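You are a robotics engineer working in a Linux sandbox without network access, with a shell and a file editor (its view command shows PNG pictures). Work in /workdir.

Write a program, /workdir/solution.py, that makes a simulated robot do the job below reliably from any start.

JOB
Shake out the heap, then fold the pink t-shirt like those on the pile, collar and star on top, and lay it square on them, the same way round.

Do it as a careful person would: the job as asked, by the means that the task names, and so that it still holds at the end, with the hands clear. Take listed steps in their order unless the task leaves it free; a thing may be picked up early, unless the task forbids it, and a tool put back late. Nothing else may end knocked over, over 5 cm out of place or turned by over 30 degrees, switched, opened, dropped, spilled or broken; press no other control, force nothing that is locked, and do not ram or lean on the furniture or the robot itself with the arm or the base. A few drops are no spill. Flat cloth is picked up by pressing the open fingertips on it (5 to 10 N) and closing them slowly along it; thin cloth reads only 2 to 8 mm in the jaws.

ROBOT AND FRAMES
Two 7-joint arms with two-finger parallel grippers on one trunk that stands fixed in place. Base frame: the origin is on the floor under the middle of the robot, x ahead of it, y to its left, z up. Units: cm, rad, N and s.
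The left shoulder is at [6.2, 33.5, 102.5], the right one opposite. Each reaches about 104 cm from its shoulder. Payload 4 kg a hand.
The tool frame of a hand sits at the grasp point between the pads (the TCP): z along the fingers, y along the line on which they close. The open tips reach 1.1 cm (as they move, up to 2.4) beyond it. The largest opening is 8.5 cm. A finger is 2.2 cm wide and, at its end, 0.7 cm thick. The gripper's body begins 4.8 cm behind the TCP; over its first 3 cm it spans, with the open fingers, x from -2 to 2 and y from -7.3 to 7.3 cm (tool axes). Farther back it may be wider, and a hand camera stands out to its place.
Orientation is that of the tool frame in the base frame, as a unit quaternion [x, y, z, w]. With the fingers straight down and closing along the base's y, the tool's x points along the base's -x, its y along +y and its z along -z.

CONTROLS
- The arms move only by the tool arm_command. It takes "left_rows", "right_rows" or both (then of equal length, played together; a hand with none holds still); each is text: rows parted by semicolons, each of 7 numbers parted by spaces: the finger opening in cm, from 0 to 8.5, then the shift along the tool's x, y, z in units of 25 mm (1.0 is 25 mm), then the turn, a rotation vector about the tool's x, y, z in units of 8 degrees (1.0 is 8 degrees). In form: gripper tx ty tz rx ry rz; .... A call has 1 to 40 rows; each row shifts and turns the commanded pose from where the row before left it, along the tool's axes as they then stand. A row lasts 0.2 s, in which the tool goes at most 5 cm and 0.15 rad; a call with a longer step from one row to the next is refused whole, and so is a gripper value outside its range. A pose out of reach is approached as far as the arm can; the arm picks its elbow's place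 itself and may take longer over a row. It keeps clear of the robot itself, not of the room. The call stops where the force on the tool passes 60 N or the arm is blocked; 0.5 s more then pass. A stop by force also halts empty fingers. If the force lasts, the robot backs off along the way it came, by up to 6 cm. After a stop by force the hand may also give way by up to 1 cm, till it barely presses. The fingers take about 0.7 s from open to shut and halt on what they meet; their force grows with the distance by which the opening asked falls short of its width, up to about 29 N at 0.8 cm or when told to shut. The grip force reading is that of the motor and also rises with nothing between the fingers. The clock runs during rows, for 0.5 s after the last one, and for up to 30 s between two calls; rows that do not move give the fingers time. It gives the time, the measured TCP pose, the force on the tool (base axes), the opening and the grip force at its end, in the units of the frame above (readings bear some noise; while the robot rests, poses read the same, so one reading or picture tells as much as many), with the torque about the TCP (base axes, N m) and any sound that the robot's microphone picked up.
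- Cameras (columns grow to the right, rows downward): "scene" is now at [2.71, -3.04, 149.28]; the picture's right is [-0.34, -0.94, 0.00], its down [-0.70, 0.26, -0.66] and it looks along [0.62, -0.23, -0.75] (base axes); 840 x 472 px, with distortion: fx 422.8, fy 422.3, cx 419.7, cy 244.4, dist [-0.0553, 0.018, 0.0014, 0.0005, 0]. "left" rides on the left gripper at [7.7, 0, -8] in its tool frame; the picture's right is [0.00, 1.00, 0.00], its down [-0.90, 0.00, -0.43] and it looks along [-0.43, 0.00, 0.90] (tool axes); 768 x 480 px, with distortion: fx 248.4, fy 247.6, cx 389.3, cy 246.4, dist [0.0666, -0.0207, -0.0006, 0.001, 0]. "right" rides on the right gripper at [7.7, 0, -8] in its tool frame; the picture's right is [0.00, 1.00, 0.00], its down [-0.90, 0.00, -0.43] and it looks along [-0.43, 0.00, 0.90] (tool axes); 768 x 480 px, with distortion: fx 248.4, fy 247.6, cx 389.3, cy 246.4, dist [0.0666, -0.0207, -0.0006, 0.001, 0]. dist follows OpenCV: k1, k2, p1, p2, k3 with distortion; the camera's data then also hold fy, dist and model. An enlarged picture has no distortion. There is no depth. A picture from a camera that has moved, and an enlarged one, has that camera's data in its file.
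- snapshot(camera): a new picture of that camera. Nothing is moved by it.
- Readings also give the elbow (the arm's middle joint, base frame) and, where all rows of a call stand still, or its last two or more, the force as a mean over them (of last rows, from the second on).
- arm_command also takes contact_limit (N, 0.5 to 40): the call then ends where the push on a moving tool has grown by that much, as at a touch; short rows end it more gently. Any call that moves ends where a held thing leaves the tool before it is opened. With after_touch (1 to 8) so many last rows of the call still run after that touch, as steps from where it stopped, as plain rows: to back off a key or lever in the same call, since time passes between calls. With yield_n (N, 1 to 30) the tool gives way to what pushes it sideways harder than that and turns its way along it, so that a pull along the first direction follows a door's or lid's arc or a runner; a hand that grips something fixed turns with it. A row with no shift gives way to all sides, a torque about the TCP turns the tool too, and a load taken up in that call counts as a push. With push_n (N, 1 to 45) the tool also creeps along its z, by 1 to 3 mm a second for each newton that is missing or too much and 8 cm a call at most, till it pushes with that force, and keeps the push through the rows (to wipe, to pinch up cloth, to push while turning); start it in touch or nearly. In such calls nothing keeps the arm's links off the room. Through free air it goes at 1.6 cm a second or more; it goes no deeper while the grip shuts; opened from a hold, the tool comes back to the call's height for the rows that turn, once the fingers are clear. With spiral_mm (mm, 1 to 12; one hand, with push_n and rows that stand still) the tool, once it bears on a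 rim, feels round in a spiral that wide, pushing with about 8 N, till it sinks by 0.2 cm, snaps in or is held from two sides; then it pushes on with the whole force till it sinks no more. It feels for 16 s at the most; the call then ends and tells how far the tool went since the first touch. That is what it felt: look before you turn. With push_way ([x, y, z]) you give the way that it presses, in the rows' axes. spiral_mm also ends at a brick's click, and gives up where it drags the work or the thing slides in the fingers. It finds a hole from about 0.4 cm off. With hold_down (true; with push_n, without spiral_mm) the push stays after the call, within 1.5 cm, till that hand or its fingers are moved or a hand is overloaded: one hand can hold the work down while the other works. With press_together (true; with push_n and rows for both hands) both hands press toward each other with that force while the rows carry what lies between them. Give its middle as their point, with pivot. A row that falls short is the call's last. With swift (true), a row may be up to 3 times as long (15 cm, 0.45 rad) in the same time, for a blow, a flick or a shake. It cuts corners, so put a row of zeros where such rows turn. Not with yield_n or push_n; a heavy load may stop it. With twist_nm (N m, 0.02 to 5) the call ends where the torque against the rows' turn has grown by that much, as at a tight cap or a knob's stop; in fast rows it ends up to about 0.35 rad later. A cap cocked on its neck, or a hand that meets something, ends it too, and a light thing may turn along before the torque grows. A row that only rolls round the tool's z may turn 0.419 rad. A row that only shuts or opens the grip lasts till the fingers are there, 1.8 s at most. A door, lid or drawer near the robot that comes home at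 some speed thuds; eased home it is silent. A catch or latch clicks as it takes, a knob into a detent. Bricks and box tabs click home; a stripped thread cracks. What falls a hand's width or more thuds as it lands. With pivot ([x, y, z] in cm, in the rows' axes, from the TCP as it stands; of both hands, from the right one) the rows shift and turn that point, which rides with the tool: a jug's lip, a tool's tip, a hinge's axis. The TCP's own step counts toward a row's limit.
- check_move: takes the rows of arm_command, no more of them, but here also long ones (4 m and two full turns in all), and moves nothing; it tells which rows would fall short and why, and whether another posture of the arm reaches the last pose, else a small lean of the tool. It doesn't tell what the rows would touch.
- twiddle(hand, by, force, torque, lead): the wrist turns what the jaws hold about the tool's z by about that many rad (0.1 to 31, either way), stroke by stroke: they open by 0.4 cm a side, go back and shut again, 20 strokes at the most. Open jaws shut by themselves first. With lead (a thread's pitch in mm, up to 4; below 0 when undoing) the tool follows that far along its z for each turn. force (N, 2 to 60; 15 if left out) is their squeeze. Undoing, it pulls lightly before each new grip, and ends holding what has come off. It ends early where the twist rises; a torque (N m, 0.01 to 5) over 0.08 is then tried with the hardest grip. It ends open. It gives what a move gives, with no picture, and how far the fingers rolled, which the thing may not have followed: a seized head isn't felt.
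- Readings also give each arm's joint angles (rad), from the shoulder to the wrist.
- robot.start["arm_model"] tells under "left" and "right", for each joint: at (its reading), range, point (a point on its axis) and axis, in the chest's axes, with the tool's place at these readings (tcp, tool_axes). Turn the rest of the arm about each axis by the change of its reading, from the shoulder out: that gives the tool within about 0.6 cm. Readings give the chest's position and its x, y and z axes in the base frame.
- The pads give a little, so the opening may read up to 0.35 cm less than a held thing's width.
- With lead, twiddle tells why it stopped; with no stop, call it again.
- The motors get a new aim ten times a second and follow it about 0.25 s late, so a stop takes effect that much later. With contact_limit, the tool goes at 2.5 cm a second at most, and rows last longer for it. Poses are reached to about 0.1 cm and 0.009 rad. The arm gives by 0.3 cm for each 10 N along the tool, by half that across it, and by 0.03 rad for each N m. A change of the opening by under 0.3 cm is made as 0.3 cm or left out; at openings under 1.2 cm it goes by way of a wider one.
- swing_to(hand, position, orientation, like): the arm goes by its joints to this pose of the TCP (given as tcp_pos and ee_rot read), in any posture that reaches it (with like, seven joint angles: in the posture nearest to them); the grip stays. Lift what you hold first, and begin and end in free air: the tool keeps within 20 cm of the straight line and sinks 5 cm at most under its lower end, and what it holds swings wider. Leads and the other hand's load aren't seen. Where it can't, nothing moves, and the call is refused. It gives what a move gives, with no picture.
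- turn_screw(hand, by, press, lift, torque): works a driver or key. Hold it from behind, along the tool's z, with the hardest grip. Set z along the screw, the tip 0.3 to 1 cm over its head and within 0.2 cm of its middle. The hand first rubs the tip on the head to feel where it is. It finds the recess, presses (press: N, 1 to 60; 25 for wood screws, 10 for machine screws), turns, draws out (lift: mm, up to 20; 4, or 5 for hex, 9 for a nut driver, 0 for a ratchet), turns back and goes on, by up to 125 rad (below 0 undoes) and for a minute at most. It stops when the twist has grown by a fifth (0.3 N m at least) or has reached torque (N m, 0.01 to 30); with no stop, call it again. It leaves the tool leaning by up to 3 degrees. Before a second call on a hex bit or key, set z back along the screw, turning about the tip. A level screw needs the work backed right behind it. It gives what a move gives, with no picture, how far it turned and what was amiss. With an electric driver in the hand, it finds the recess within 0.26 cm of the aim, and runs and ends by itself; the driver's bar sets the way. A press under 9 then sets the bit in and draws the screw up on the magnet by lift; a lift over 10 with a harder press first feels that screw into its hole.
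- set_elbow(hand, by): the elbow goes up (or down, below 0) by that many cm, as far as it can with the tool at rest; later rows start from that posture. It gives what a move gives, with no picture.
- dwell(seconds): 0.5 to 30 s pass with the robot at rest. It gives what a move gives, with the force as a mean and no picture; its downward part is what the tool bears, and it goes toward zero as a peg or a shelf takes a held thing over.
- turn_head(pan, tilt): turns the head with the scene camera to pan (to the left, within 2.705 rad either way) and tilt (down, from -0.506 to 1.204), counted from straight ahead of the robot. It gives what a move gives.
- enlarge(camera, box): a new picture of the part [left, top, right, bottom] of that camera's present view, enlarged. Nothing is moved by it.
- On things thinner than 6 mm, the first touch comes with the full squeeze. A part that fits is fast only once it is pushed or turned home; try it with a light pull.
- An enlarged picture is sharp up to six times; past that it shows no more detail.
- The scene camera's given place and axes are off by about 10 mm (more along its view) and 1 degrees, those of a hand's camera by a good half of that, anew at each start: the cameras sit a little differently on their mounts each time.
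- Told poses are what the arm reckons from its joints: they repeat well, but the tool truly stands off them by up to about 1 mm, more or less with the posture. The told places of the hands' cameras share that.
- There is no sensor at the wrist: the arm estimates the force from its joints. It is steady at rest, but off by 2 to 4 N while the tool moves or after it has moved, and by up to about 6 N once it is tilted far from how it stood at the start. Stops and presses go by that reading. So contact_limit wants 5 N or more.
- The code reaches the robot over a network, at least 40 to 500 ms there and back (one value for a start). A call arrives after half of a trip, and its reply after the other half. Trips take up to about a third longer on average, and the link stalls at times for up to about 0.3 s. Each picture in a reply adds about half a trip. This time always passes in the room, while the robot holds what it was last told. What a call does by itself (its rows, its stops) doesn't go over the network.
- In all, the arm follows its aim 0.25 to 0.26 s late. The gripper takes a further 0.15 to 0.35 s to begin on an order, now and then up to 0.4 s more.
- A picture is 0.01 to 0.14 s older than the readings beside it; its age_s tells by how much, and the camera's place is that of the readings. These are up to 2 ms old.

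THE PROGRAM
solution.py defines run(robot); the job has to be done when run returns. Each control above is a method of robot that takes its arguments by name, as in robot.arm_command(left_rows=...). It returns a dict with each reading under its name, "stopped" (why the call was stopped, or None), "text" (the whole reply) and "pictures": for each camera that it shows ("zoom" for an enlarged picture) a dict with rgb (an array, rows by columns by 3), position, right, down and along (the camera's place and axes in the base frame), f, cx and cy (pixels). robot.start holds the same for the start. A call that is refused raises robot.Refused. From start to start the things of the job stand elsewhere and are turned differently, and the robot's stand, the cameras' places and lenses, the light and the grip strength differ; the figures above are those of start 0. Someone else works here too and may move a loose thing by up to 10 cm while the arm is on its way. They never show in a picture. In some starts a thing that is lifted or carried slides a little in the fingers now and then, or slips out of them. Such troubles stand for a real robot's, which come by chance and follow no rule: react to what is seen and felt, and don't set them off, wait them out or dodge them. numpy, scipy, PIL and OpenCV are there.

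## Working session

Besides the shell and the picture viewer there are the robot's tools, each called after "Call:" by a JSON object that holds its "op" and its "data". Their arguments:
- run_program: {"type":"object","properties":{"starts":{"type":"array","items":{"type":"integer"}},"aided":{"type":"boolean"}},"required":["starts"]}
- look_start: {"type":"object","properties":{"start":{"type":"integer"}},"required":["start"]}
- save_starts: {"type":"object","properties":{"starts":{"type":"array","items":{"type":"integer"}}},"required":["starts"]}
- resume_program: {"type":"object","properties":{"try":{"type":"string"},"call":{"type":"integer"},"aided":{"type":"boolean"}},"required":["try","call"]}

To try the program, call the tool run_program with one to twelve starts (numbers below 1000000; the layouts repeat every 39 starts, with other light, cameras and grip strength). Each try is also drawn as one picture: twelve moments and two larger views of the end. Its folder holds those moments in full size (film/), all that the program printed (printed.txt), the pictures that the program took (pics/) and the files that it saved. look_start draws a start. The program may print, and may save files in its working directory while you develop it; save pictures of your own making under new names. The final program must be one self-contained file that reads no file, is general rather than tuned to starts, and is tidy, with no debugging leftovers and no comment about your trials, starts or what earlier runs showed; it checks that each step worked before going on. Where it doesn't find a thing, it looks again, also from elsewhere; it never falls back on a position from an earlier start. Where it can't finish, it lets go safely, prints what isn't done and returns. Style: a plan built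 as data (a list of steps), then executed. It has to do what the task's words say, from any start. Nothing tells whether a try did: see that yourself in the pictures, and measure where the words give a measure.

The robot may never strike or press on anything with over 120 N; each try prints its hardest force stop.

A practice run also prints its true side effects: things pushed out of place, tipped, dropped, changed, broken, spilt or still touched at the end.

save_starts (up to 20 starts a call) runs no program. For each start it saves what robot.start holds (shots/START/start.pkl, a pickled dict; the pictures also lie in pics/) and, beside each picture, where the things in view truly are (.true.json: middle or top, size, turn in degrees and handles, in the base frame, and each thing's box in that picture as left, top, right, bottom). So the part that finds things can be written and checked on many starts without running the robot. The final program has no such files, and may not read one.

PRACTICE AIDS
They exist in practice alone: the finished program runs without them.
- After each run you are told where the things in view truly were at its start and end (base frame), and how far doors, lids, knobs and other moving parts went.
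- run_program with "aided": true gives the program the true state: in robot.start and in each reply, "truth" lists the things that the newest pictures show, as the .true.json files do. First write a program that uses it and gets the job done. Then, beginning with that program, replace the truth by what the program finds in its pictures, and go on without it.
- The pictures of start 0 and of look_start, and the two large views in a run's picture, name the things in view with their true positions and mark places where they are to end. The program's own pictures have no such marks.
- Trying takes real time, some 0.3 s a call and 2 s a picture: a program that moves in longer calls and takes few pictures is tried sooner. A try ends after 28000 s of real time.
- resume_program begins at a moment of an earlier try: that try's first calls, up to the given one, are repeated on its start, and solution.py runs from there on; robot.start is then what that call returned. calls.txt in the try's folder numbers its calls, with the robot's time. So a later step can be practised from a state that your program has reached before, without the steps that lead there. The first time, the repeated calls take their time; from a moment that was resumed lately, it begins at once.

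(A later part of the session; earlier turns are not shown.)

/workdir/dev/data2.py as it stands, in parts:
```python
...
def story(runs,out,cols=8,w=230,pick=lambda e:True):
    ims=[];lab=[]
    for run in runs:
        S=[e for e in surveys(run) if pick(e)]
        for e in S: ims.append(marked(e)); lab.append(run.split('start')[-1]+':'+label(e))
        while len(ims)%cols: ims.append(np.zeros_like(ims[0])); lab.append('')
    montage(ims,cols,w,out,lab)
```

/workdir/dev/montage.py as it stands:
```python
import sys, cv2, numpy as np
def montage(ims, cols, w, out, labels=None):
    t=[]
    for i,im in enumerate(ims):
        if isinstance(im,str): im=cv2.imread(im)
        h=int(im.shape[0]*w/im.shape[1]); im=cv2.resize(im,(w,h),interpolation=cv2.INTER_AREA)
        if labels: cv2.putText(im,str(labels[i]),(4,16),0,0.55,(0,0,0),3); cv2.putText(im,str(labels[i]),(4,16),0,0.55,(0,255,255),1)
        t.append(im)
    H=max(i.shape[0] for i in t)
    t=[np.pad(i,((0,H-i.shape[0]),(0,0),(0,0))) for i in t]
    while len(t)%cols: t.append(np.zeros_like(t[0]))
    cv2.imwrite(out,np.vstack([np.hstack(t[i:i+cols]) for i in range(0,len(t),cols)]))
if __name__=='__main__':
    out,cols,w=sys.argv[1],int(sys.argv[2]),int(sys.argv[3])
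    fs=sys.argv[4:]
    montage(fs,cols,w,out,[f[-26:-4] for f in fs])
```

Call:
{"op": "run_program", "data": {"starts": [22,24,25,26,27,28,29,30,31,32,33,34], "aided": true}}

```text
start 22: the program ran to its end; ended at 221 s after 120 calls; force stops 0; side effects: none; picture: runs/009_start22/film.png
truly, at the start (base frame, cm): pink t-shirt middle [62.7, -24.8, 79.7], its own corners (two of the hem, then the upper outer ends) [[62.2, -23.9, 77.1], [62.0, -29.7, 77.1], [61.8, -33.7, 77.2], [63.1, -15.7, 77.1]], the middle of its top edge [56.1, -33.3, 77.3], 24% lying open
truly, at the end (base frame, cm): pink t-shirt middle [66.3, 29.4, 82.7], its own corners (two of the hem, then the upper outer ends) [[68.5, 38.2, 82.0], [71.4, 22.7, 82.1], [71.1, 32.1, 83.8], [73.1, 32.0, 82.2]], the middle of its top edge [80.0, 30.7, 80.1], 33% lying open; folded pink t-shirt middle [67.6, 29.4, 80.1], turned -81.0 degrees; folded pink t-shirt middle [67.6, 30.3, 78.0], turned -84.0 degrees; dust extractor switch middle [73.1, -54.0, 79.9], turned to -18.0 degrees (shut -18.0, open 18.0); green towel middle [66.1, -66.0, 79.7], its own corners [[68.4, -59.3, 77.3], [55.0, -66.3, 77.3], [56.0, -64.8, 81.3], [81.4, -66.7, 80.5]], 23% lying open; make-up mirror middle [88.2, 40.5, 99.5], turned -90.0 degrees; worn gel swatch middle [84.2, -40.5, 84.7], turned -90.0 degrees
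truly, parts that move: dust extractor switch turns from -18 (shut) to 18 (open) degrees: -18 at the start, -18 to -18 on the way, -18 at the end; dust extractor drawer slides from 0 (shut) to 160 (open) mm: -0 at the start, -0 to -0 on the way, -0 at the end; make-up mirror switch turns from -18 (shut) to 18 (open) degrees: -18 at the start, -18 to -18 on the way, -18 at the end; nail cupboard right door turns from 0 (shut) to 100 (open) degrees: 0 at the start, 0 to 0 on the way, 0 at the end

start 24: the program ran to its end; ended at 276 s after 138 calls; force stops 0; side effects: none; picture: runs/009_start24/film.png
truly, at the start (base frame, cm): pink t-shirt middle [62.8, -28.2, 79.7], its own corners (two of the hem, then the upper outer ends) [[63.3, -29.2, 77.1], [63.3, -23.3, 77.1], [63.4, -19.3, 77.2], [62.5, -37.4, 77.1]], the middle of its top edge [69.1, -19.6, 77.3], 25% lying open
truly, at the end (base frame, cm): pink t-shirt middle [71.7, -6.9, 77.5], its own corners (two of the hem, then the upper outer ends) [[82.2, 6.6, 78.0], [90.1, -16.5, 80.1], [57.0, -19.4, 77.2], [62.8, 8.3, 78.4]], the middle of its top edge [52.7, -7.2, 77.2], 74% lying open; folded pink t-shirt middle [66.6, 26.5, 80.1], turned -94.0 degrees; folded pink t-shirt middle [66.3, 26.2, 78.0], turned -95.0 degrees; dust extractor switch middle [73.1, -54.0, 79.9], turned to -18.0 degrees (shut -18.0, open 18.0); green towel middle [66.1, -66.0, 79.7], its own corners [[68.4, -59.3, 77.3], [55.0, -66.3, 77.3], [56.0, -64.8, 81.3], [81.4, -66.7, 80.5]], 23% lying open; make-up mirror middle [88.2, 40.5, 99.5], turned -90.0 degrees; worn gel swatch middle [84.2, -40.5, 84.7], turned -90.0 degrees
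truly, parts that move: dust extractor switch turns from -18 (shut) to 18 (open) degrees: -18 at the start, -18 to -18 on the way, -18 at the end; dust extractor drawer slides from 0 (shut) to 160 (open) mm: -0 at the start, -0 to -0 on the way, -0 at the end; make-up mirror switch turns from -18 (shut) to 18 (open) degrees: -18 at the start, -18 to -18 on the way, -18 at the end; nail cupboard right door turns from 0 (shut) to 100 (open) degrees: 0 at the start, 0 to 0 on the way, 0 at the end; nail drill switch slides from 0 (shut) to 12 (open) mm: -0 at the start, -0 to -0 on the way, -0 at the end
Setback: a hand has no cloth in it
Setback: a hand has no cloth in it
Setback: a hand has no cloth in it
Not done: spread it face down; turn the hem's corners in; fold the right side in; fold the left side in; fold the hem to the collar; lay it on the pile; take the hands away

start 25: the program ran to its end; ended at 317 s after 153 calls; force stops 0; side effects: none; picture: runs/009_start25/film.png
truly, at the start (base frame, cm): pink t-shirt middle [61.3, -27.5, 79.7], its own corners (two of the hem, then the upper outer ends) [[60.8, -28.4, 77.1], [65.7, -25.3, 77.1], [69.2, -23.3, 77.2], [53.4, -32.2, 77.1]], the middle of its top edge [72.0, -28.3, 77.3], 24% lying open; green towel middle [66.1, -66.0, 79.7], its own corners [[68.4, -59.3, 77.3], [55.0, -66.3, 77.3], [56.0, -64.8, 81.3], [81.4, -66.7, 80.5]], 23% lying open
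truly, at the end (base frame, cm): pink t-shirt middle [68.8, -5.5, 77.9], its own corners (two of the hem, then the upper outer ends) [[89.5, -5.5, 79.0], [88.6, -6.3, 79.5], [58.0, -2.0, 77.4], [55.6, -1.3, 79.3]], the middle of its top edge [50.0, -5.5, 77.1], 48% lying open; folded pink t-shirt middle [64.9, 28.7, 80.1], turned -89.0 degrees; folded pink t-shirt middle [64.8, 29.0, 78.0], turned -91.0 degrees; dust extractor switch middle [73.1, -54.0, 79.9], turned to -18.0 degrees (shut -18.0, open 18.0); make-up mirror middle [88.2, 40.5, 99.5], turned -90.0 degrees; green towel middle [66.1, -66.0, 79.7], its own corners [[68.4, -59.3, 77.3], [55.0, -66.3, 77.3], [56.0, -64.8, 81.3], [81.4, -66.7, 80.5]], 23% lying open; worn gel swatch middle [84.2, -40.5, 84.7], turned -90.0 degrees
truly, parts that move: dust extractor switch turns from -18 (shut) to 18 (open) degrees: -18 at the start, -18 to -18 on the way, -18 at the end; dust extractor drawer slides from 0 (shut) to 160 (open) mm: -0 at the start, -0 to -0 on the way, -0 at the end; make-up mirror switch turns from -18 (shut) to 18 (open) degrees: -18 at the start, -18 to -18 on the way, -18 at the end; nail cupboard right door turns from 0 (shut) to 100 (open) degrees: 0 at the start, 0 to 0 on the way, 0 at the end; nail drill switch slides from 0 (shut) to 12 (open) mm: -0 at the start, -0 to -0 on the way, -0 at the end
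Setback: an arm stopped on its way, or the cloth slipped
Setback: a hand has no cloth in it
Setback: a hand has no cloth in it
Setback: a hand has no cloth in it
Not done: spread it face down; turn the hem's corners in; fold the right side in; fold the left side in; fold the hem to the collar; lay it on the pile; take the hands away

start 26: the program ran to its end; ended at 288 s after 150 calls; force stops 0; side effects: none; picture: runs/009_start26/film.png
truly, at the start (base frame, cm): pink t-shirt middle [61.9, -28.0, 79.7], its own corners (two of the hem, then the upper outer ends) [[61.9, -29.1, 77.1], [64.8, -24.1, 77.1], [67.0, -20.7, 77.2], [57.1, -35.8, 77.1]], the middle of its top edge [71.7, -23.8, 77.3], 24% lying open; dust extractor switch middle [73.1, -54.0, 79.9], turned to -18.0 degrees (shut -18.0, open 18.0); green towel middle [66.1, -66.0, 79.7], its own corners [[68.4, -59.3, 77.3], [55.0, -66.3, 77.3], [56.0, -64.8, 81.3], [81.4, -66.7, 80.5]], 23% lying open; worn gel swatch middle [84.2, -40.5, 84.7], turned -90.0 degrees; dust extractor drawer middle [81.1, -40.5, 78.9], slid to -0.0 (shut 0.0, open 16.0); dust filter middle [82.2, -40.5, 79.8], turned -90.0 degrees; dust extractor middle [84.2, -43.5, 80.7], turned -90.0 degrees
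truly, at the end (base frame, cm): pink t-shirt middle [65.7, 28.3, 82.7], its own corners (two of the hem, then the upper outer ends) [[70.7, 33.8, 81.7], [71.3, 21.6, 81.7], [68.9, 25.4, 82.1], [67.3, 25.1, 82.3]], the middle of its top edge [79.6, 29.2, 80.6], 31% lying open; folded pink t-shirt middle [67.6, 27.4, 80.1], turned -91.0 degrees; folded pink t-shirt middle [67.3, 27.4, 78.0], turned -93.0 degrees; dust extractor switch middle [73.1, -54.0, 79.9], turned to -18.0 degrees (shut -18.0, open 18.0); green towel middle [66.1, -66.0, 79.7], its own corners [[68.4, -59.3, 77.3], [55.0, -66.3, 77.3], [56.0, -64.8, 81.3], [81.4, -66.7, 80.5]], 23% lying open; make-up mirror middle [88.2, 40.5, 99.5], turned -90.0 degrees; worn gel swatch middle [84.2, -40.5, 84.7], turned -90.0 degrees
truly, parts that move: dust extractor switch turns from -18 (shut) to 18 (open) degrees: -18 at the start, -18 to -18 on the way, -18 at the end; dust extractor drawer slides from 0 (shut) to 160 (open) mm: -0 at the start, -0 to -0 on the way, -0 at the end; make-up mirror switch turns from -18 (shut) to 18 (open) degrees: -18 at the start, -18 to -18 on the way, -18 at the end; nail cupboard right door turns from 0 (shut) to 100 (open) degrees: 0 at the start, 0 to 0 on the way, 0 at the end; nail drill switch slides from 0 (shut) to 12 (open) mm: -0 at the start, -0 to -0 on the way, -0 at the end

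start 27: the program ran to its end; ended at 276 s after 114 calls; force stops 0; side effects: none; picture: runs/009_start27/film.png
truly, at the start (base frame, cm): pink t-shirt middle [63.6, -25.1, 79.7], its own corners (two of the hem, then the upper outer ends) [[63.8, -24.0, 77.1], [60.3, -28.7, 77.1], [57.8, -31.9, 77.2], [69.2, -17.8, 77.1]], the middle of its top edge [53.4, -28.3, 77.3], 24% lying open; dust extractor switch middle [73.1, -54.0, 79.9], turned to -18.0 degrees (shut -18.0, open 18.0); green towel middle [66.1, -65.9, 79.7], its own corners [[68.4, -59.2, 77.3], [55.0, -66.3, 77.3], [56.1, -64.7, 81.3], [81.4, -66.7, 80.5]], 23% lying open
truly, at the end (base frame, cm): pink t-shirt middle [69.6, -10.5, 77.7], its own corners (two of the hem, then the upper outer ends) [[54.5, 10.3, 77.2], [84.2, 8.9, 77.5], [83.5, -19.7, 79.5], [52.0, -22.4, 77.5]], the middle of its top edge [68.8, -25.2, 77.2], 77% lying open; folded pink t-shirt middle [66.8, 35.9, 80.1], turned -91.0 degrees; folded pink t-shirt middle [66.7, 36.1, 78.0], turned -94.0 degrees; dust extractor switch middle [73.1, -54.0, 79.9], turned to -18.0 degrees (shut -18.0, open 18.0); make-up mirror middle [88.2, 40.5, 99.5], turned -90.0 degrees; green towel middle [66.1, -65.9, 79.7], its own corners [[68.4, -59.2, 77.3], [55.0, -66.3, 77.3], [56.1, -64.7, 81.3], [81.4, -66.7, 80.5]], 23% lying open; worn gel swatch middle [84.2, -40.5, 84.7], turned -90.0 degrees
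truly, parts that move: dust extractor switch turns from -18 (shut) to 18 (open) degrees: -18 at the start, -18 to -18 on the way, -18 at the end; dust extractor drawer slides from 0 (shut) to 160 (open) mm: -0 at the start, -0 to -0 on the way, -0 at the end; make-up mirror switch turns from -18 (shut) to 18 (open) degrees: -18 at the start, -18 to -18 on the way, -18 at the end; nail cupboard right door turns from 0 (shut) to 100 (open) degrees: 0 at the start, 0 to 0 on the way, 0 at the end
Not done: spread it face down; turn the hem's corners in; fold the right side in; fold the left side in; fold the hem to the collar; lay it on the pile; take the hands away

start 28: the program ran to its end; ended at 290 s after 132 calls; force stops 0; side effects: none; picture: runs/009_start28/film.png
truly, at the start (base frame, cm): pink t-shirt middle [62.8, -25.4, 79.8], its own corners (two of the hem, then the upper outer ends) [[62.4, -18.9, 77.2], [55.1, -24.5, 77.2], [53.6, -28.2, 77.1], [69.1, -18.6, 77.1]], the middle of its top edge [64.0, -35.5, 77.2], 21% lying open; dust extractor switch middle [73.1, -54.0, 79.9], turned to -18.0 degrees (shut -18.0, open 18.0); green towel middle [66.1, -65.9, 79.7], its own corners [[68.4, -59.2, 77.3], [55.0, -66.3, 77.3], [56.1, -64.7, 81.3], [81.4, -66.7, 80.4]], 23% lying open; worn gel swatch middle [84.2, -40.5, 84.7], turned -90.0 degrees; folded pink t-shirt middle [67.3, 32.0, 80.1], turned -79.0 degrees
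truly, at the end (base frame, cm): pink t-shirt middle [76.0, -6.5, 77.6], its own corners (two of the hem, then the upper outer ends) [[91.4, 7.0, 77.5], [92.9, -20.4, 79.9], [67.9, -28.8, 79.0], [61.8, 6.3, 77.6]], the middle of its top edge [57.3, -7.8, 77.2], 76% lying open; folded pink t-shirt middle [67.3, 32.0, 80.1], turned -79.0 degrees; folded pink t-shirt middle [67.2, 33.0, 78.0], turned -82.0 degrees; dust extractor switch middle [73.1, -54.0, 79.9], turned to -18.0 degrees (shut -18.0, open 18.0); green towel middle [66.1, -65.9, 79.7], its own corners [[68.4, -59.2, 77.3], [55.0, -66.3, 77.3], [56.1, -64.7, 81.3], [81.4, -66.7, 80.4]], 23% lying open; make-up mirror middle [88.2, 40.5, 99.5], turned -90.0 degrees; worn gel swatch middle [84.2, -40.5, 84.7], turned -90.0 degrees
truly, parts that move: dust extractor switch turns from -18 (shut) to 18 (open) degrees: -18 at the start, -18 to -18 on the way, -18 at the end; dust extractor drawer slides from 0 (shut) to 160 (open) mm: -0 at the start, -0 to -0 on the way, -0 at the end; make-up mirror switch turns from -18 (shut) to 18 (open) degrees: -18 at the start, -18 to -18 on the way, -18 at the end; nail cupboard right door turns from 0 (shut) to 100 (open) degrees: 0 at the start, 0 to 0 on the way, 0 at the end; nail drill switch slides from 0 (shut) to 12 (open) mm: -0 at the start, -0 to -0 on the way, -0 at the end
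Setback: a hand has no cloth in it
Setback: an arm stopped on its way, or the cloth slipped
Setback: an arm stopped on its way, or the cloth slipped
Setback: an arm stopped on its way, or the cloth slipped
Setback: a hand has no cloth in it
Setback: an arm stopped on its way, or the cloth slipped
Not done: spread it face down; turn the hem's corners in; fold the right side in; fold the left side in; fold the hem to the collar; lay it on the pile; take the hands away

start 29: the program ran to its end; ended at 285 s after 138 calls; force stops 0; side effects: none; picture: runs/009_start29/film.png
truly, at the start (base frame, cm): pink t-shirt middle [62.9, -27.6, 79.8], its own corners (two of the hem, then the upper outer ends) [[65.1, -33.8, 77.2], [70.5, -26.4, 77.2], [71.0, -22.3, 77.1], [58.8, -35.9, 77.1]], the middle of its top edge [58.9, -18.2, 77.2], 20% lying open; green towel middle [66.1, -66.0, 79.7], its own corners [[68.4, -59.3, 77.3], [55.0, -66.3, 77.3], [56.0, -64.8, 81.3], [81.4, -66.7, 80.4]], 23% lying open; dust extractor switch middle [73.1, -54.0, 79.9], turned to -18.0 degrees (shut -18.0, open 18.0); blank swatch middle [60.2, -88.5, 77.7], turned -90.0 degrees; nail drill switch middle [85.4, -71.5, 87.0], slid to -0.0 (shut 0.0, open 1.2)
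truly, at the end (base frame, cm): pink t-shirt middle [65.6, 31.2, 82.4], its own corners (two of the hem, then the upper outer ends) [[72.2, 38.2, 82.4], [69.1, 20.8, 83.0], [73.7, 29.1, 82.7], [69.0, 28.5, 81.7]], the middle of its top edge [79.0, 30.3, 79.9], 32% lying open; folded pink t-shirt middle [66.6, 31.7, 80.1], turned -90.0 degrees; folded pink t-shirt middle [66.5, 31.9, 78.0], turned -93.0 degrees; dust extractor switch middle [73.1, -54.0, 79.9], turned to -18.0 degrees (shut -18.0, open 18.0); make-up mirror middle [88.2, 40.5, 99.5], turned -90.0 degrees; green towel middle [66.1, -66.0, 79.7], its own corners [[68.4, -59.3, 77.3], [55.0, -66.3, 77.3], [56.0, -64.8, 81.3], [81.4, -66.7, 80.4]], 23% lying open; worn gel swatch middle [84.2, -40.5, 84.7], turned -90.0 degrees
truly, parts that move: dust extractor switch turns from -18 (shut) to 18 (open) degrees: -18 at the start, -18 to -18 on the way, -18 at the end; nail drill switch slides from 0 (shut) to 12 (open) mm: -0 at the start, -0 to -0 on the way, -0 at the end; dust extractor drawer slides from 0 (shut) to 160 (open) mm: -0 at the start, -0 to -0 on the way, -0 at the end; make-up mirror switch turns from -18 (shut) to 18 (open) degrees: -18 at the start, -18 to -18 on the way, -18 at the end; nail cupboard right door turns from 0 (shut) to 100 (open) degrees: 0 at the start, 0 to 0 on the way, 0 at the end

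start 30: the program ran to its end; ended at 287 s after 138 calls; force stops 0; side effects: none; picture: runs/009_start30/film.png
truly, at the start (base frame, cm): pink t-shirt middle [61.3, -27.6, 79.7], its own corners (two of the hem, then the upper outer ends) [[60.9, -28.5, 77.1], [65.7, -25.2, 77.1], [69.0, -23.0, 77.2], [53.7, -32.7, 77.1]], the middle of its top edge [72.1, -27.8, 77.3], 24% lying open; green towel middle [66.1, -66.0, 79.7], its own corners [[68.4, -59.3, 77.3], [55.0, -66.3, 77.3], [56.0, -64.8, 81.3], [81.4, -66.7, 80.5]], 23% lying open; dust extractor switch middle [73.1, -54.0, 79.9], turned to -18.0 degrees (shut -18.0, open 18.0)
truly, at the end (base frame, cm): pink t-shirt middle [73.6, -3.2, 77.7], its own corners (two of the hem, then the upper outer ends) [[47.2, -5.0, 77.8], [60.0, 6.5, 77.2], [86.5, 9.9, 77.1], [69.3, -24.3, 78.0]], the middle of its top edge [91.5, -13.0, 77.2], 75% lying open; folded pink t-shirt middle [65.0, 32.5, 80.1], turned -89.0 degrees; folded pink t-shirt middle [64.8, 32.8, 78.0], turned -92.0 degrees; dust extractor switch middle [73.1, -54.0, 79.9], turned to -18.0 degrees (shut -18.0, open 18.0); make-up mirror middle [88.2, 40.5, 99.5], turned -90.0 degrees; green towel middle [66.1, -66.0, 79.7], its own corners [[68.4, -59.3, 77.3], [55.0, -66.3, 77.3], [56.0, -64.8, 81.3], [81.4, -66.7, 80.5]], 23% lying open; worn gel swatch middle [84.2, -40.5, 84.7], turned -90.0 degrees
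truly, parts that move: dust extractor switch turns from -18 (shut) to 18 (open) degrees: -18 at the start, -18 to -18 on the way, -18 at the end; dust extractor drawer slides from 0 (shut) to 160 (open) mm: -0 at the start, -0 to -0 on the way, -0 at the end; make-up mirror switch turns from -18 (shut) to 18 (open) degrees: -18 at the start, -18 to -18 on the way, -18 at the end; nail cupboard right door turns from 0 (shut) to 100 (open) degrees: 0 at the start, 0 to 0 on the way, 0 at the end; nail drill switch slides from 0 (shut) to 12 (open) mm: -0 at the start, -0 to -0 on the way, -0 at the end
Setback: a hand has no cloth in it
Setback: a hand has no cloth in it
Setback: a hand has no cloth in it
Not done: spread it face down; turn the hem's corners in; fold the right side in; fold the left side in; fold the hem to the collar; lay it on the pile; take the hands away

start 31: the program ran to its end; ended at 276 s after 124 calls; force stops 0; side effects: none; picture: runs/009_start31/film.png
truly, at the start (base frame, cm): pink t-shirt middle [62.4, -25.5, 79.8], its own corners (two of the hem, then the upper outer ends) [[60.0, -19.4, 77.2], [54.9, -26.9, 77.2], [54.5, -31.0, 77.1], [66.3, -17.0, 77.1]], the middle of its top edge [66.8, -34.7, 77.2], 20% lying open
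truly, at the end (base frame, cm): pink t-shirt middle [70.6, -9.2, 77.7], its own corners (two of the hem, then the upper outer ends) [[56.3, 9.4, 77.2], [86.4, 11.3, 77.9], [81.7, -19.8, 79.8], [52.3, -16.9, 77.4]], the middle of its top edge [69.9, -26.2, 77.2], 80% lying open; folded pink t-shirt middle [67.0, 34.6, 80.1], turned -92.0 degrees; folded pink t-shirt middle [66.9, 34.7, 78.0], turned -94.0 degrees; dust extractor switch middle [73.1, -54.0, 79.9], turned to -18.0 degrees (shut -18.0, open 18.0); make-up mirror middle [88.2, 40.5, 99.5], turned -90.0 degrees; green towel middle [66.1, -65.9, 79.7], its own corners [[68.4, -59.2, 77.3], [55.0, -66.3, 77.3], [56.1, -64.7, 81.3], [81.4, -66.7, 80.4]], 23% lying open; worn gel swatch middle [84.2, -40.5, 84.7], turned -90.0 degrees
truly, parts that move: dust extractor switch turns from -18 (shut) to 18 (open) degrees: -18 at the start, -18 to -18 on the way, -18 at the end; dust extractor drawer slides from 0 (shut) to 160 (open) mm: -0 at the start, -0 to -0 on the way, -0 at the end; make-up mirror switch turns from -18 (shut) to 18 (open) degrees: -18 at the start, -18 to -18 on the way, -18 at the end; nail cupboard right door turns from 0 (shut) to 100 (open) degrees: 0 at the start, 0 to 0 on the way, 0 at the end
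Not done: spread it face down; turn the hem's corners in; fold the right side in; fold the left side in; fold the hem to the collar; lay it on the pile; take the hands away

start 32: the program ran to its end; ended at 311 s after 137 calls; force stops 0; side effects: none; picture: runs/009_start32/film.png
truly, at the start (base frame, cm): pink t-shirt middle [61.9, -25.8, 79.8], its own corners (two of the hem, then the upper outer ends) [[56.6, -22.0, 77.2], [56.4, -31.2, 77.2], [58.3, -34.7, 77.1], [60.5, -16.6, 77.1]], the middle of its top edge [70.6, -31.2, 77.2], 20% lying open; dust extractor switch middle [73.1, -54.0, 79.9], turned to -18.0 degrees (shut -18.0, open 18.0); green towel middle [66.1, -66.0, 79.7], its own corners [[68.4, -59.3, 77.3], [55.0, -66.3, 77.3], [56.0, -64.8, 81.3], [81.4, -66.7, 80.4]], 23% lying open; worn gel swatch middle [84.2, -40.5, 84.7], turned -90.0 degrees; dust extractor drawer middle [81.1, -40.5, 78.9], slid to -0.0 (shut 0.0, open 16.0); dust filter middle [82.2, -40.5, 79.8], turned -90.0 degrees; dust extractor middle [84.2, -43.5, 80.7], turned -90.0 degrees
truly, at the end (base frame, cm): pink t-shirt middle [66.9, 28.8, 82.4], its own corners (two of the hem, then the upper outer ends) [[70.6, 37.6, 82.6], [74.5, 18.4, 80.2], [73.0, 32.9, 82.3], [71.5, 27.8, 81.8]], the middle of its top edge [77.1, 29.7, 81.3], 32% lying open; folded pink t-shirt middle [67.7, 29.3, 80.1], turned -80.0 degrees; folded pink t-shirt middle [67.6, 30.3, 78.0], turned -83.0 degrees; dust extractor switch middle [73.1, -54.0, 79.9], turned to -18.0 degrees (shut -18.0, open 18.0); make-up mirror middle [88.2, 40.5, 99.5], turned -90.0 degrees; green towel middle [66.1, -66.0, 79.7], its own corners [[68.4, -59.3, 77.3], [55.0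, -66.3, 77.3], [56.0, -64.8, 81.3], [81.4, -66.7, 80.4]], 23% lying open; worn gel swatch middle [84.2, -40.5, 84.7], turned -90.0 degrees
truly, parts that move: dust extractor switch turns from -18 (shut) to 18 (open) degrees: -18 at the start, -18 to -18 on the way, -18 at the end; dust extractor drawer slides from 0 (shut) to 160 (open) mm: -0 at the start, -0 to -0 on the way, -0 at the end; make-up mirror switch turns from -18 (shut) to 18 (open) degrees: -18 at the start, -18 to -18 on the way, -18 at the end; nail cupboard right door turns from 0 (shut) to 100 (open) degrees: 0 at the start, 0 to 0 on the way, 0 at the end; nail drill switch slides from 0 (shut) to 12 (open) mm: -0 at the start, -0 to -0 on the way, -0 at the end
Setback: a hand has no cloth in it

start 33: the program ran to its end; ended at 284 s after 129 calls; force stops 1, the hardest at 60 N; side effects: none; picture: runs/009_start33/film.png
truly, at the start (base frame, cm): pink t-shirt middle [63.1, -25.5, 79.8], its own corners (two of the hem, then the upper outer ends) [[65.0, -19.3, 77.2], [56.3, -22.0, 77.2], [53.5, -25.0, 77.1], [71.4, -21.2, 77.1]], the middle of its top edge [60.8, -35.5, 77.2], 20% lying open; dust extractor switch middle [73.1, -54.0, 79.9], turned to -18.0 degrees (shut -18.0, open 18.0); green towel middle [66.1, -66.0, 79.7], its own corners [[68.4, -59.3, 77.3], [55.0, -66.3, 77.3], [56.0, -64.8, 81.3], [81.4, -66.7, 80.4]], 23% lying open
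truly, at the end (base frame, cm): pink t-shirt middle [70.3, -8.6, 77.7], its own corners (two of the hem, then the upper outer ends) [[81.9, 9.7, 78.4], [53.6, 9.1, 78.5], [49.8, -23.2, 77.1], [84.8, -18.2, 80.1]], the middle of its top edge [71.1, -16.3, 77.2], 73% lying open; folded pink t-shirt middle [67.3, 32.7, 80.1], turned -93.0 degrees; folded pink t-shirt middle [67.2, 32.7, 78.0], turned -95.0 degrees; dust extractor switch middle [73.1, -54.2, 79.9], turned to -18.0 degrees (shut -18.0, open 18.0); make-up mirror middle [88.2, 40.5, 99.5], turned -90.0 degrees; green towel middle [66.1, -66.0, 79.7], its own corners [[68.4, -59.3, 77.3], [55.0, -66.3, 77.3], [56.0, -64.8, 81.3], [81.4, -66.7, 80.4]], 23% lying open; worn gel swatch middle [84.3, -40.7, 84.7], turned -90.0 degrees
truly, parts that move: dust extractor switch turns from -18 (shut) to 18 (open) degrees: -18 at the start, -18 to -18 on the way, -18 at the end; dust extractor drawer slides from 0 (shut) to 160 (open) mm: -0 at the start, -0 to -0 on the way, 0 at the end; make-up mirror switch turns from -18 (shut) to 18 (open) degrees: -18 at the start, -18 to -18 on the way, -18 at the end; nail cupboard right door turns from 0 (shut) to 100 (open) degrees: 0 at the start, 0 to 0 on the way, 0 at the end
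Setback: an arm stopped on its way, or the cloth slipped
Not done: spread it face down; turn the hem's corners in; fold the right side in; fold the left side in; fold the hem to the collar; lay it on the pile; take the hands away

start 34: the program ran to its end; ended at 287 s after 134 calls; force stops 0; side effects: none; picture: runs/009_start34/film.png
truly, at the start (base frame, cm): pink t-shirt middle [62.9, -27.6, 79.8], its own corners (two of the hem, then the upper outer ends) [[64.8, -33.8, 77.2], [70.5, -26.7, 77.2], [71.2, -22.7, 77.1], [58.4, -35.7, 77.1]], the middle of its top edge [59.3, -18.0, 77.2], 20% lying open; dust extractor switch middle [73.1, -54.0, 79.9], turned to -18.0 degrees (shut -18.0, open 18.0); green towel middle [66.1, -65.9, 79.7], its own corners [[68.4, -59.2, 77.3], [55.0, -66.3, 77.3], [56.1, -64.7, 81.3], [81.4, -66.7, 80.4]], 23% lying open; folded pink t-shirt middle [67.0, 32.8, 80.1], turned -81.0 degrees; folded pink t-shirt middle [67.0, 33.7, 78.0], turned -84.0 degrees; worn gel swatch middle [84.2, -40.5, 84.7], turned -90.0 degrees; dust extractor drawer middle [81.1, -40.5, 78.9], slid to -0.0 (shut 0.0, open 16.0); dust filter middle [82.2, -40.5, 79.8], turned -90.0 degrees
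truly, at the end (base frame, cm): pink t-shirt middle [72.4, -6.2, 77.7], its own corners (two of the hem, then the upper outer ends) [[88.4, 6.0, 82.1], [88.2, -18.2, 80.5], [61.7, -12.5, 78.3], [59.3, 9.9, 78.5]], the middle of its top edge [54.0, -9.0, 77.2], 68% lying open; folded pink t-shirt middle [67.0, 32.8, 80.1], turned -81.0 degrees; folded pink t-shirt middle [67.0, 33.7, 78.0], turned -84.0 degrees; dust extractor switch middle [73.1, -54.0, 79.9], turned to -18.0 degrees (shut -18.0, open 18.0); make-up mirror middle [88.2, 40.5, 99.5], turned -90.0 degrees; green towel middle [66.1, -65.9, 79.7], its own corners [[68.4, -59.2, 77.3], [55.0, -66.3, 77.3], [56.1, -64.7, 81.3], [81.4, -66.7, 80.4]], 23% lying open; worn gel swatch middle [84.2, -40.5, 84.7], turned -90.0 degrees
truly, parts that move: dust extractor switch turns from -18 (shut) to 18 (open) degrees: -18 at the start, -18 to -18 on the way, -18 at the end; dust extractor drawer slides from 0 (shut) to 160 (open) mm: -0 at the start, -0 to -0 on the way, -0 at the end; make-up mirror switch turns from -18 (shut) to 18 (open) degrees: -18 at the start, -18 to -18 on the way, -18 at the end; nail cupboard right door turns from 0 (shut) to 100 (open) degrees: 0 at the start, 0 to 0 on the way, 0 at the end
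Not done: spread it face down; turn the hem's corners in; fold the right side in; fold the left side in; fold the hem to the collar; lay it on the pile; take the hands away
```

```bash
cd /workdir/dev; for k in 22 24 25 26 27 28 29 30 31 32 33 34; do echo "== $k"; grep -E "^(STEP|TROUBLE|HEM|TOP|PAIR|SINGLE|NEAT|STACKED|BUNDLE)" ../runs/009_start$k/log.txt | sed 's/STEP spread it face down/|/; s/STEP shake out the heap/shake/; s/STEP find the pile and the heap//; s/TROUBLE a hand has no cloth in it/EMPTY/; s/TROUBLE an arm stopped on its way, or the cloth slipped/STOP/; s/STEP turn the hem.s corners in/CORNERS/; s/STEP fold the \(right\|left\) side in/\1/; s/STEP fold the hem to the collar/HEMFOLD/;s/^HEM [0-9].*/H/; s/^TOP.*/T/; s/^PAIR \([0-9]*\).*/P\1/; s/^BUNDLE.*/b/' | tr '\n' ' ' | sed 's/| [0-9.]* /|/g'; echo; done
```

```text
== 22
 0.0 shake 21.8 shake 37.5 |P44 |T |H |T CORNERS 138.5 right 154.3 left 167.3 b HEMFOLD 178.5 b STEP lay it on the pile 195.0 NEAT? rise 3.18 edges 1.72 size 2.3 1.5 sticks 0.21 star [2.76, -0.52] centre [0.44, 0.23] turn -0.78 STACKED False STEP take the hands away 218.7 
== 24
 0.0 shake 23.3 shake 39.5 |P42 |T |H CORNERS 124.8 right 140.0 left 154.3 EMPTY left 162.2 EMPTY left 169.8 EMPTY TROUBLE back to spreading from fold the left side in |P36 |P31 |H |H H 
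== 25
 0.0 shake 29.7 shake 47.0 |P33 |P28 |H H STOP |H H |H |H |T |H CORNERS 239.9 right 256.2 left 270.7 b HEMFOLD 280.9 EMPTY b HEMFOLD 291.2 EMPTY b HEMFOLD 301.4 EMPTY b TROUBLE back to spreading from fold the hem to the collar 
== 26
 0.0 shake 25.7 shake 41.6 |P38 |P27 |T |P27 |H |H |H H H T CORNERS 209.0 right 224.7 left 237.7 b HEMFOLD 248.2 b STEP lay it on the pile 263.8 NEAT? rise 3.07 edges 1.82 size 1.8 0.7 sticks 0.25 star [2.57, 0.32] centre [0.13, 0.72] turn 3.85 STACKED False STEP take the hands away 286.4 
== 27
 0.0 shake 31.5 shake 49.2 |P40 |P30 |P32 |T |H |H |H |T 
== 28
 0.0 shake 34.0 shake 53.2 |P39 |P29 |T |H EMPTY |H STOP |H STOP |H STOP |H EMPTY |H STOP |H |H |H 
== 29
 0.0 shake 27.0 shake 43.6 |P44 |T |H |H |H |T CORNERS 200.4 right 217.1 left 230.8 b HEMFOLD 241.7 b STEP lay it on the pile 258.4 STACKED False STEP take the hands away 283.0 
== 30
 0.0 shake 29.2 shake 46.4 |P41 |T |H CORNERS 131.5 right 146.4 left 160.6 EMPTY left 169.7 EMPTY left 177.3 EMPTY TROUBLE back to spreading from fold the left side in |P33 |T P26 |H |H 
== 31
 0.0 shake 30.4 shake 46.7 |P38 |P25 |H |H |T |H |H |H |T 
== 32
 0.0 shake 31.3 shake 49.4 |P41 |H |H |H |T CORNERS 203.9 EMPTY CORNERS 215.5 right 231.9 left 248.1 b HEMFOLD 262.2 b STEP lay it on the pile 280.6 STACKED False STEP take the hands away 307.6 
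== 33
 0.0 shake 25.3 shake 40.7 |P44 |H STOP |H |H |H |T |H |H |H H H T |H 
== 34
 0.0 shake 27.1 shake 43.3 |P40 |P23 |P33 |H |H |H |T |H |H |H H 
```

```bash
cd /workdir/dev; python - <<'E'
from data2 import *
story([f'../runs/009_start{k}' for k in (22,24,27)],'/workdir/view/a.png',cols=8,w=240)
E
```

```text
(no output)
```

View /workdir/view/a.png

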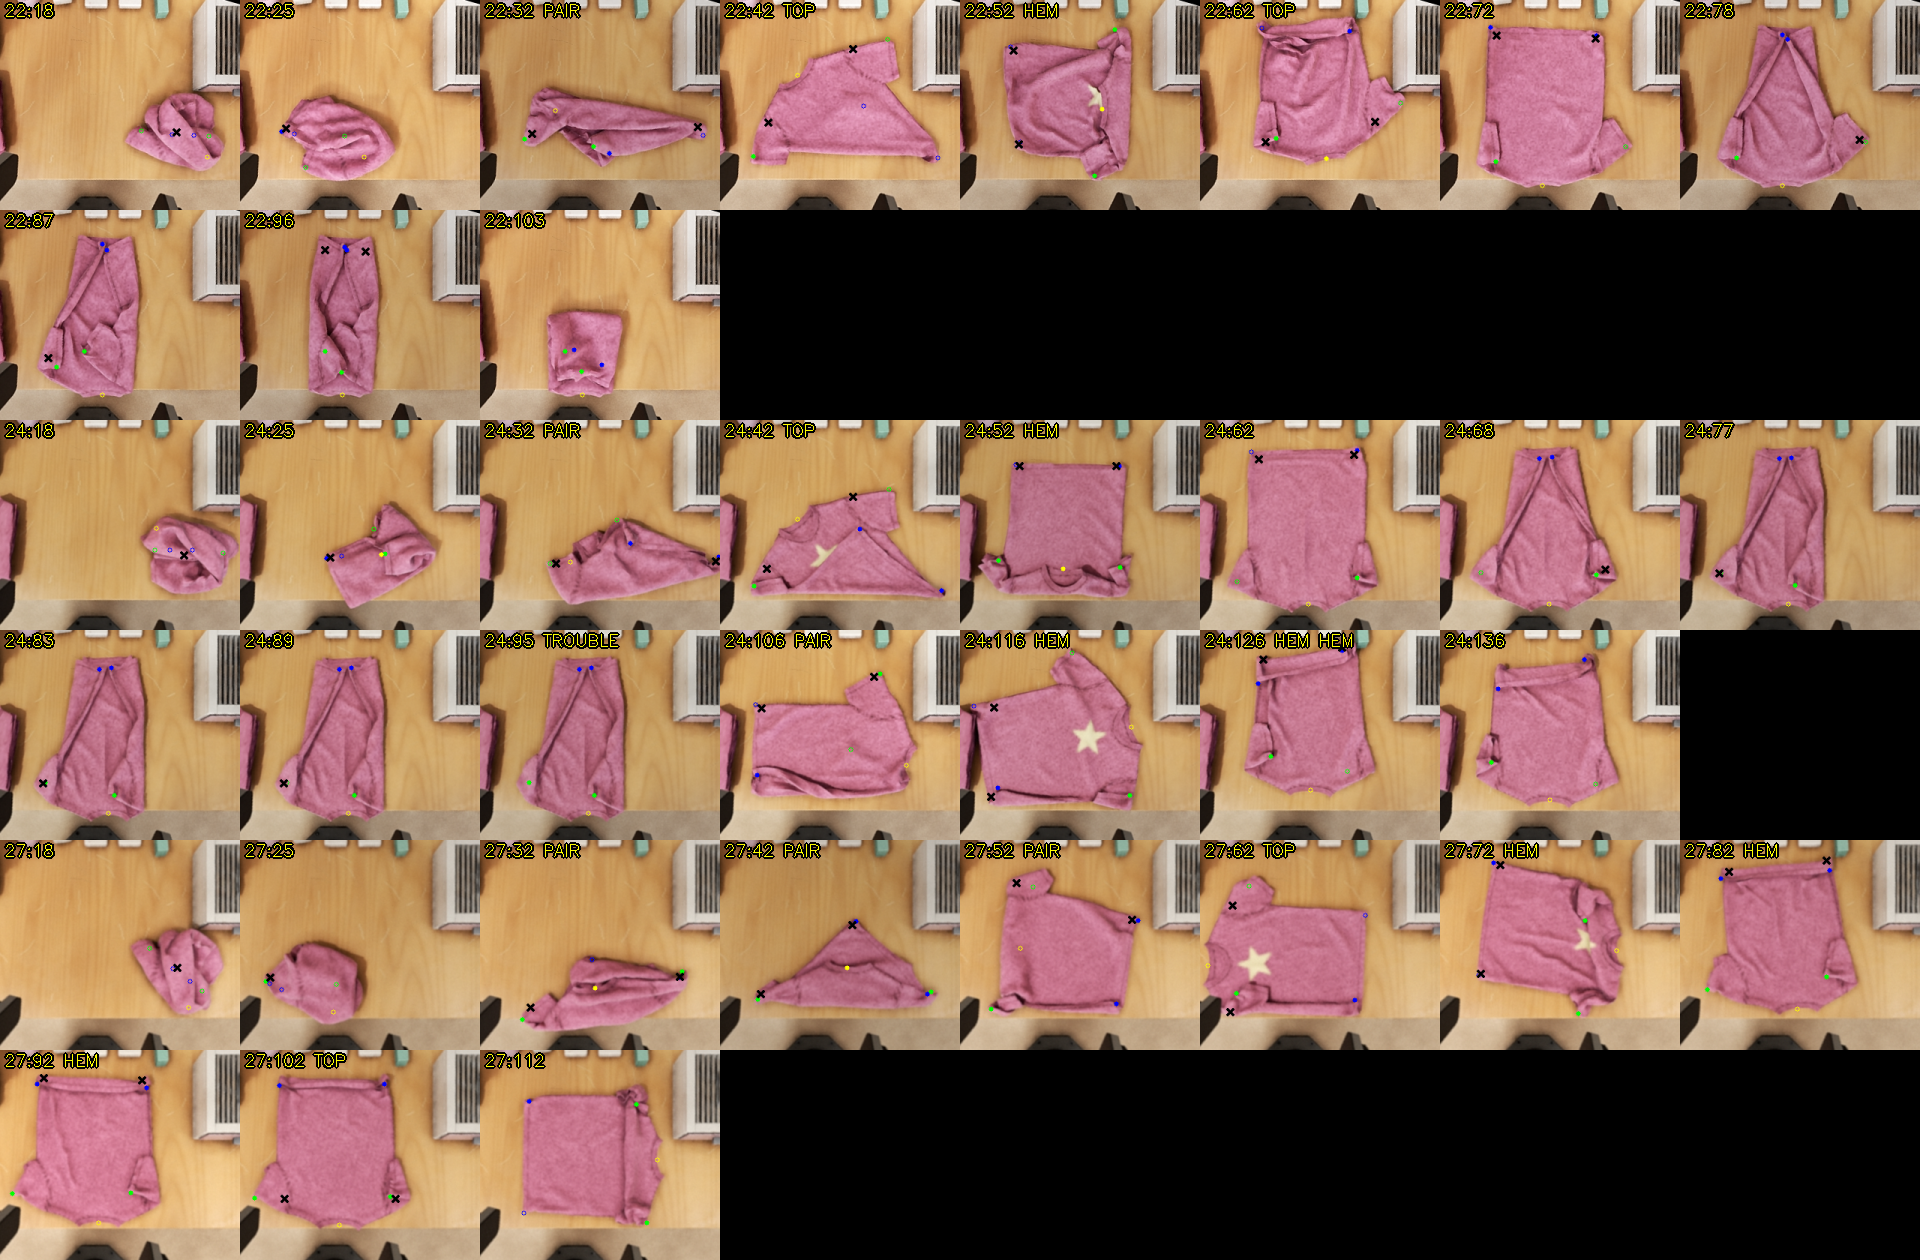

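```bash
cd /workdir/dev; python - <<'E'
from data2 import *
story([f'../runs/009_start{k}' for k in (25,26,28)],'/workdir/view/a.png',cols=8,w=240)
story([f'../runs/009_start{k}' for k in (29,30,31)],'/workdir/view/b.png',cols=8,w=240)
story([f'../runs/009_start{k}' for k in (32,33,34)],'/workdir/view/c.png',cols=8,w=240)
E
```

```text
Traceback (most recent call last):
  File "<stdin>", line 2, in <module>
  File "/workdir/dev/data2.py", line 42, in story
    for e in S: ims.append(marked(e)); lab.append(run.split('start')[-1]+':'+label(e))
                                                                             ~~~~~^^^
  File "/workdir/dev/data2.py", line 37, in label
    def label(e): return f"{e['call']} "+' '.join(a.split()[0] for a in e.get('log',[]) if a.split()[0] in('HEM','TOP','PAIR','SINGLE','TROUBLE'))
                                         ~~~~~~~~^^^^^^^^^^^^^^^^^^^^^^^^^^^^^^^^^^^^^^^^^^^^^^^^^^^^^^^^^^^^^^^^^^^^^^^^^^^^^^^^^^^^^^^^^^^^^^^^^
  File "/workdir/dev/data2.py", line 37, in <genexpr>
    def label(e): return f"{e['call']} "+' '.join(a.split()[0] for a in e.get('log',[]) if a.split()[0] in('HEM','TOP','PAIR','SINGLE','TROUBLE'))
                                                                                           ~~~~~~~~~^^^
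IndexError: list index out of range
```

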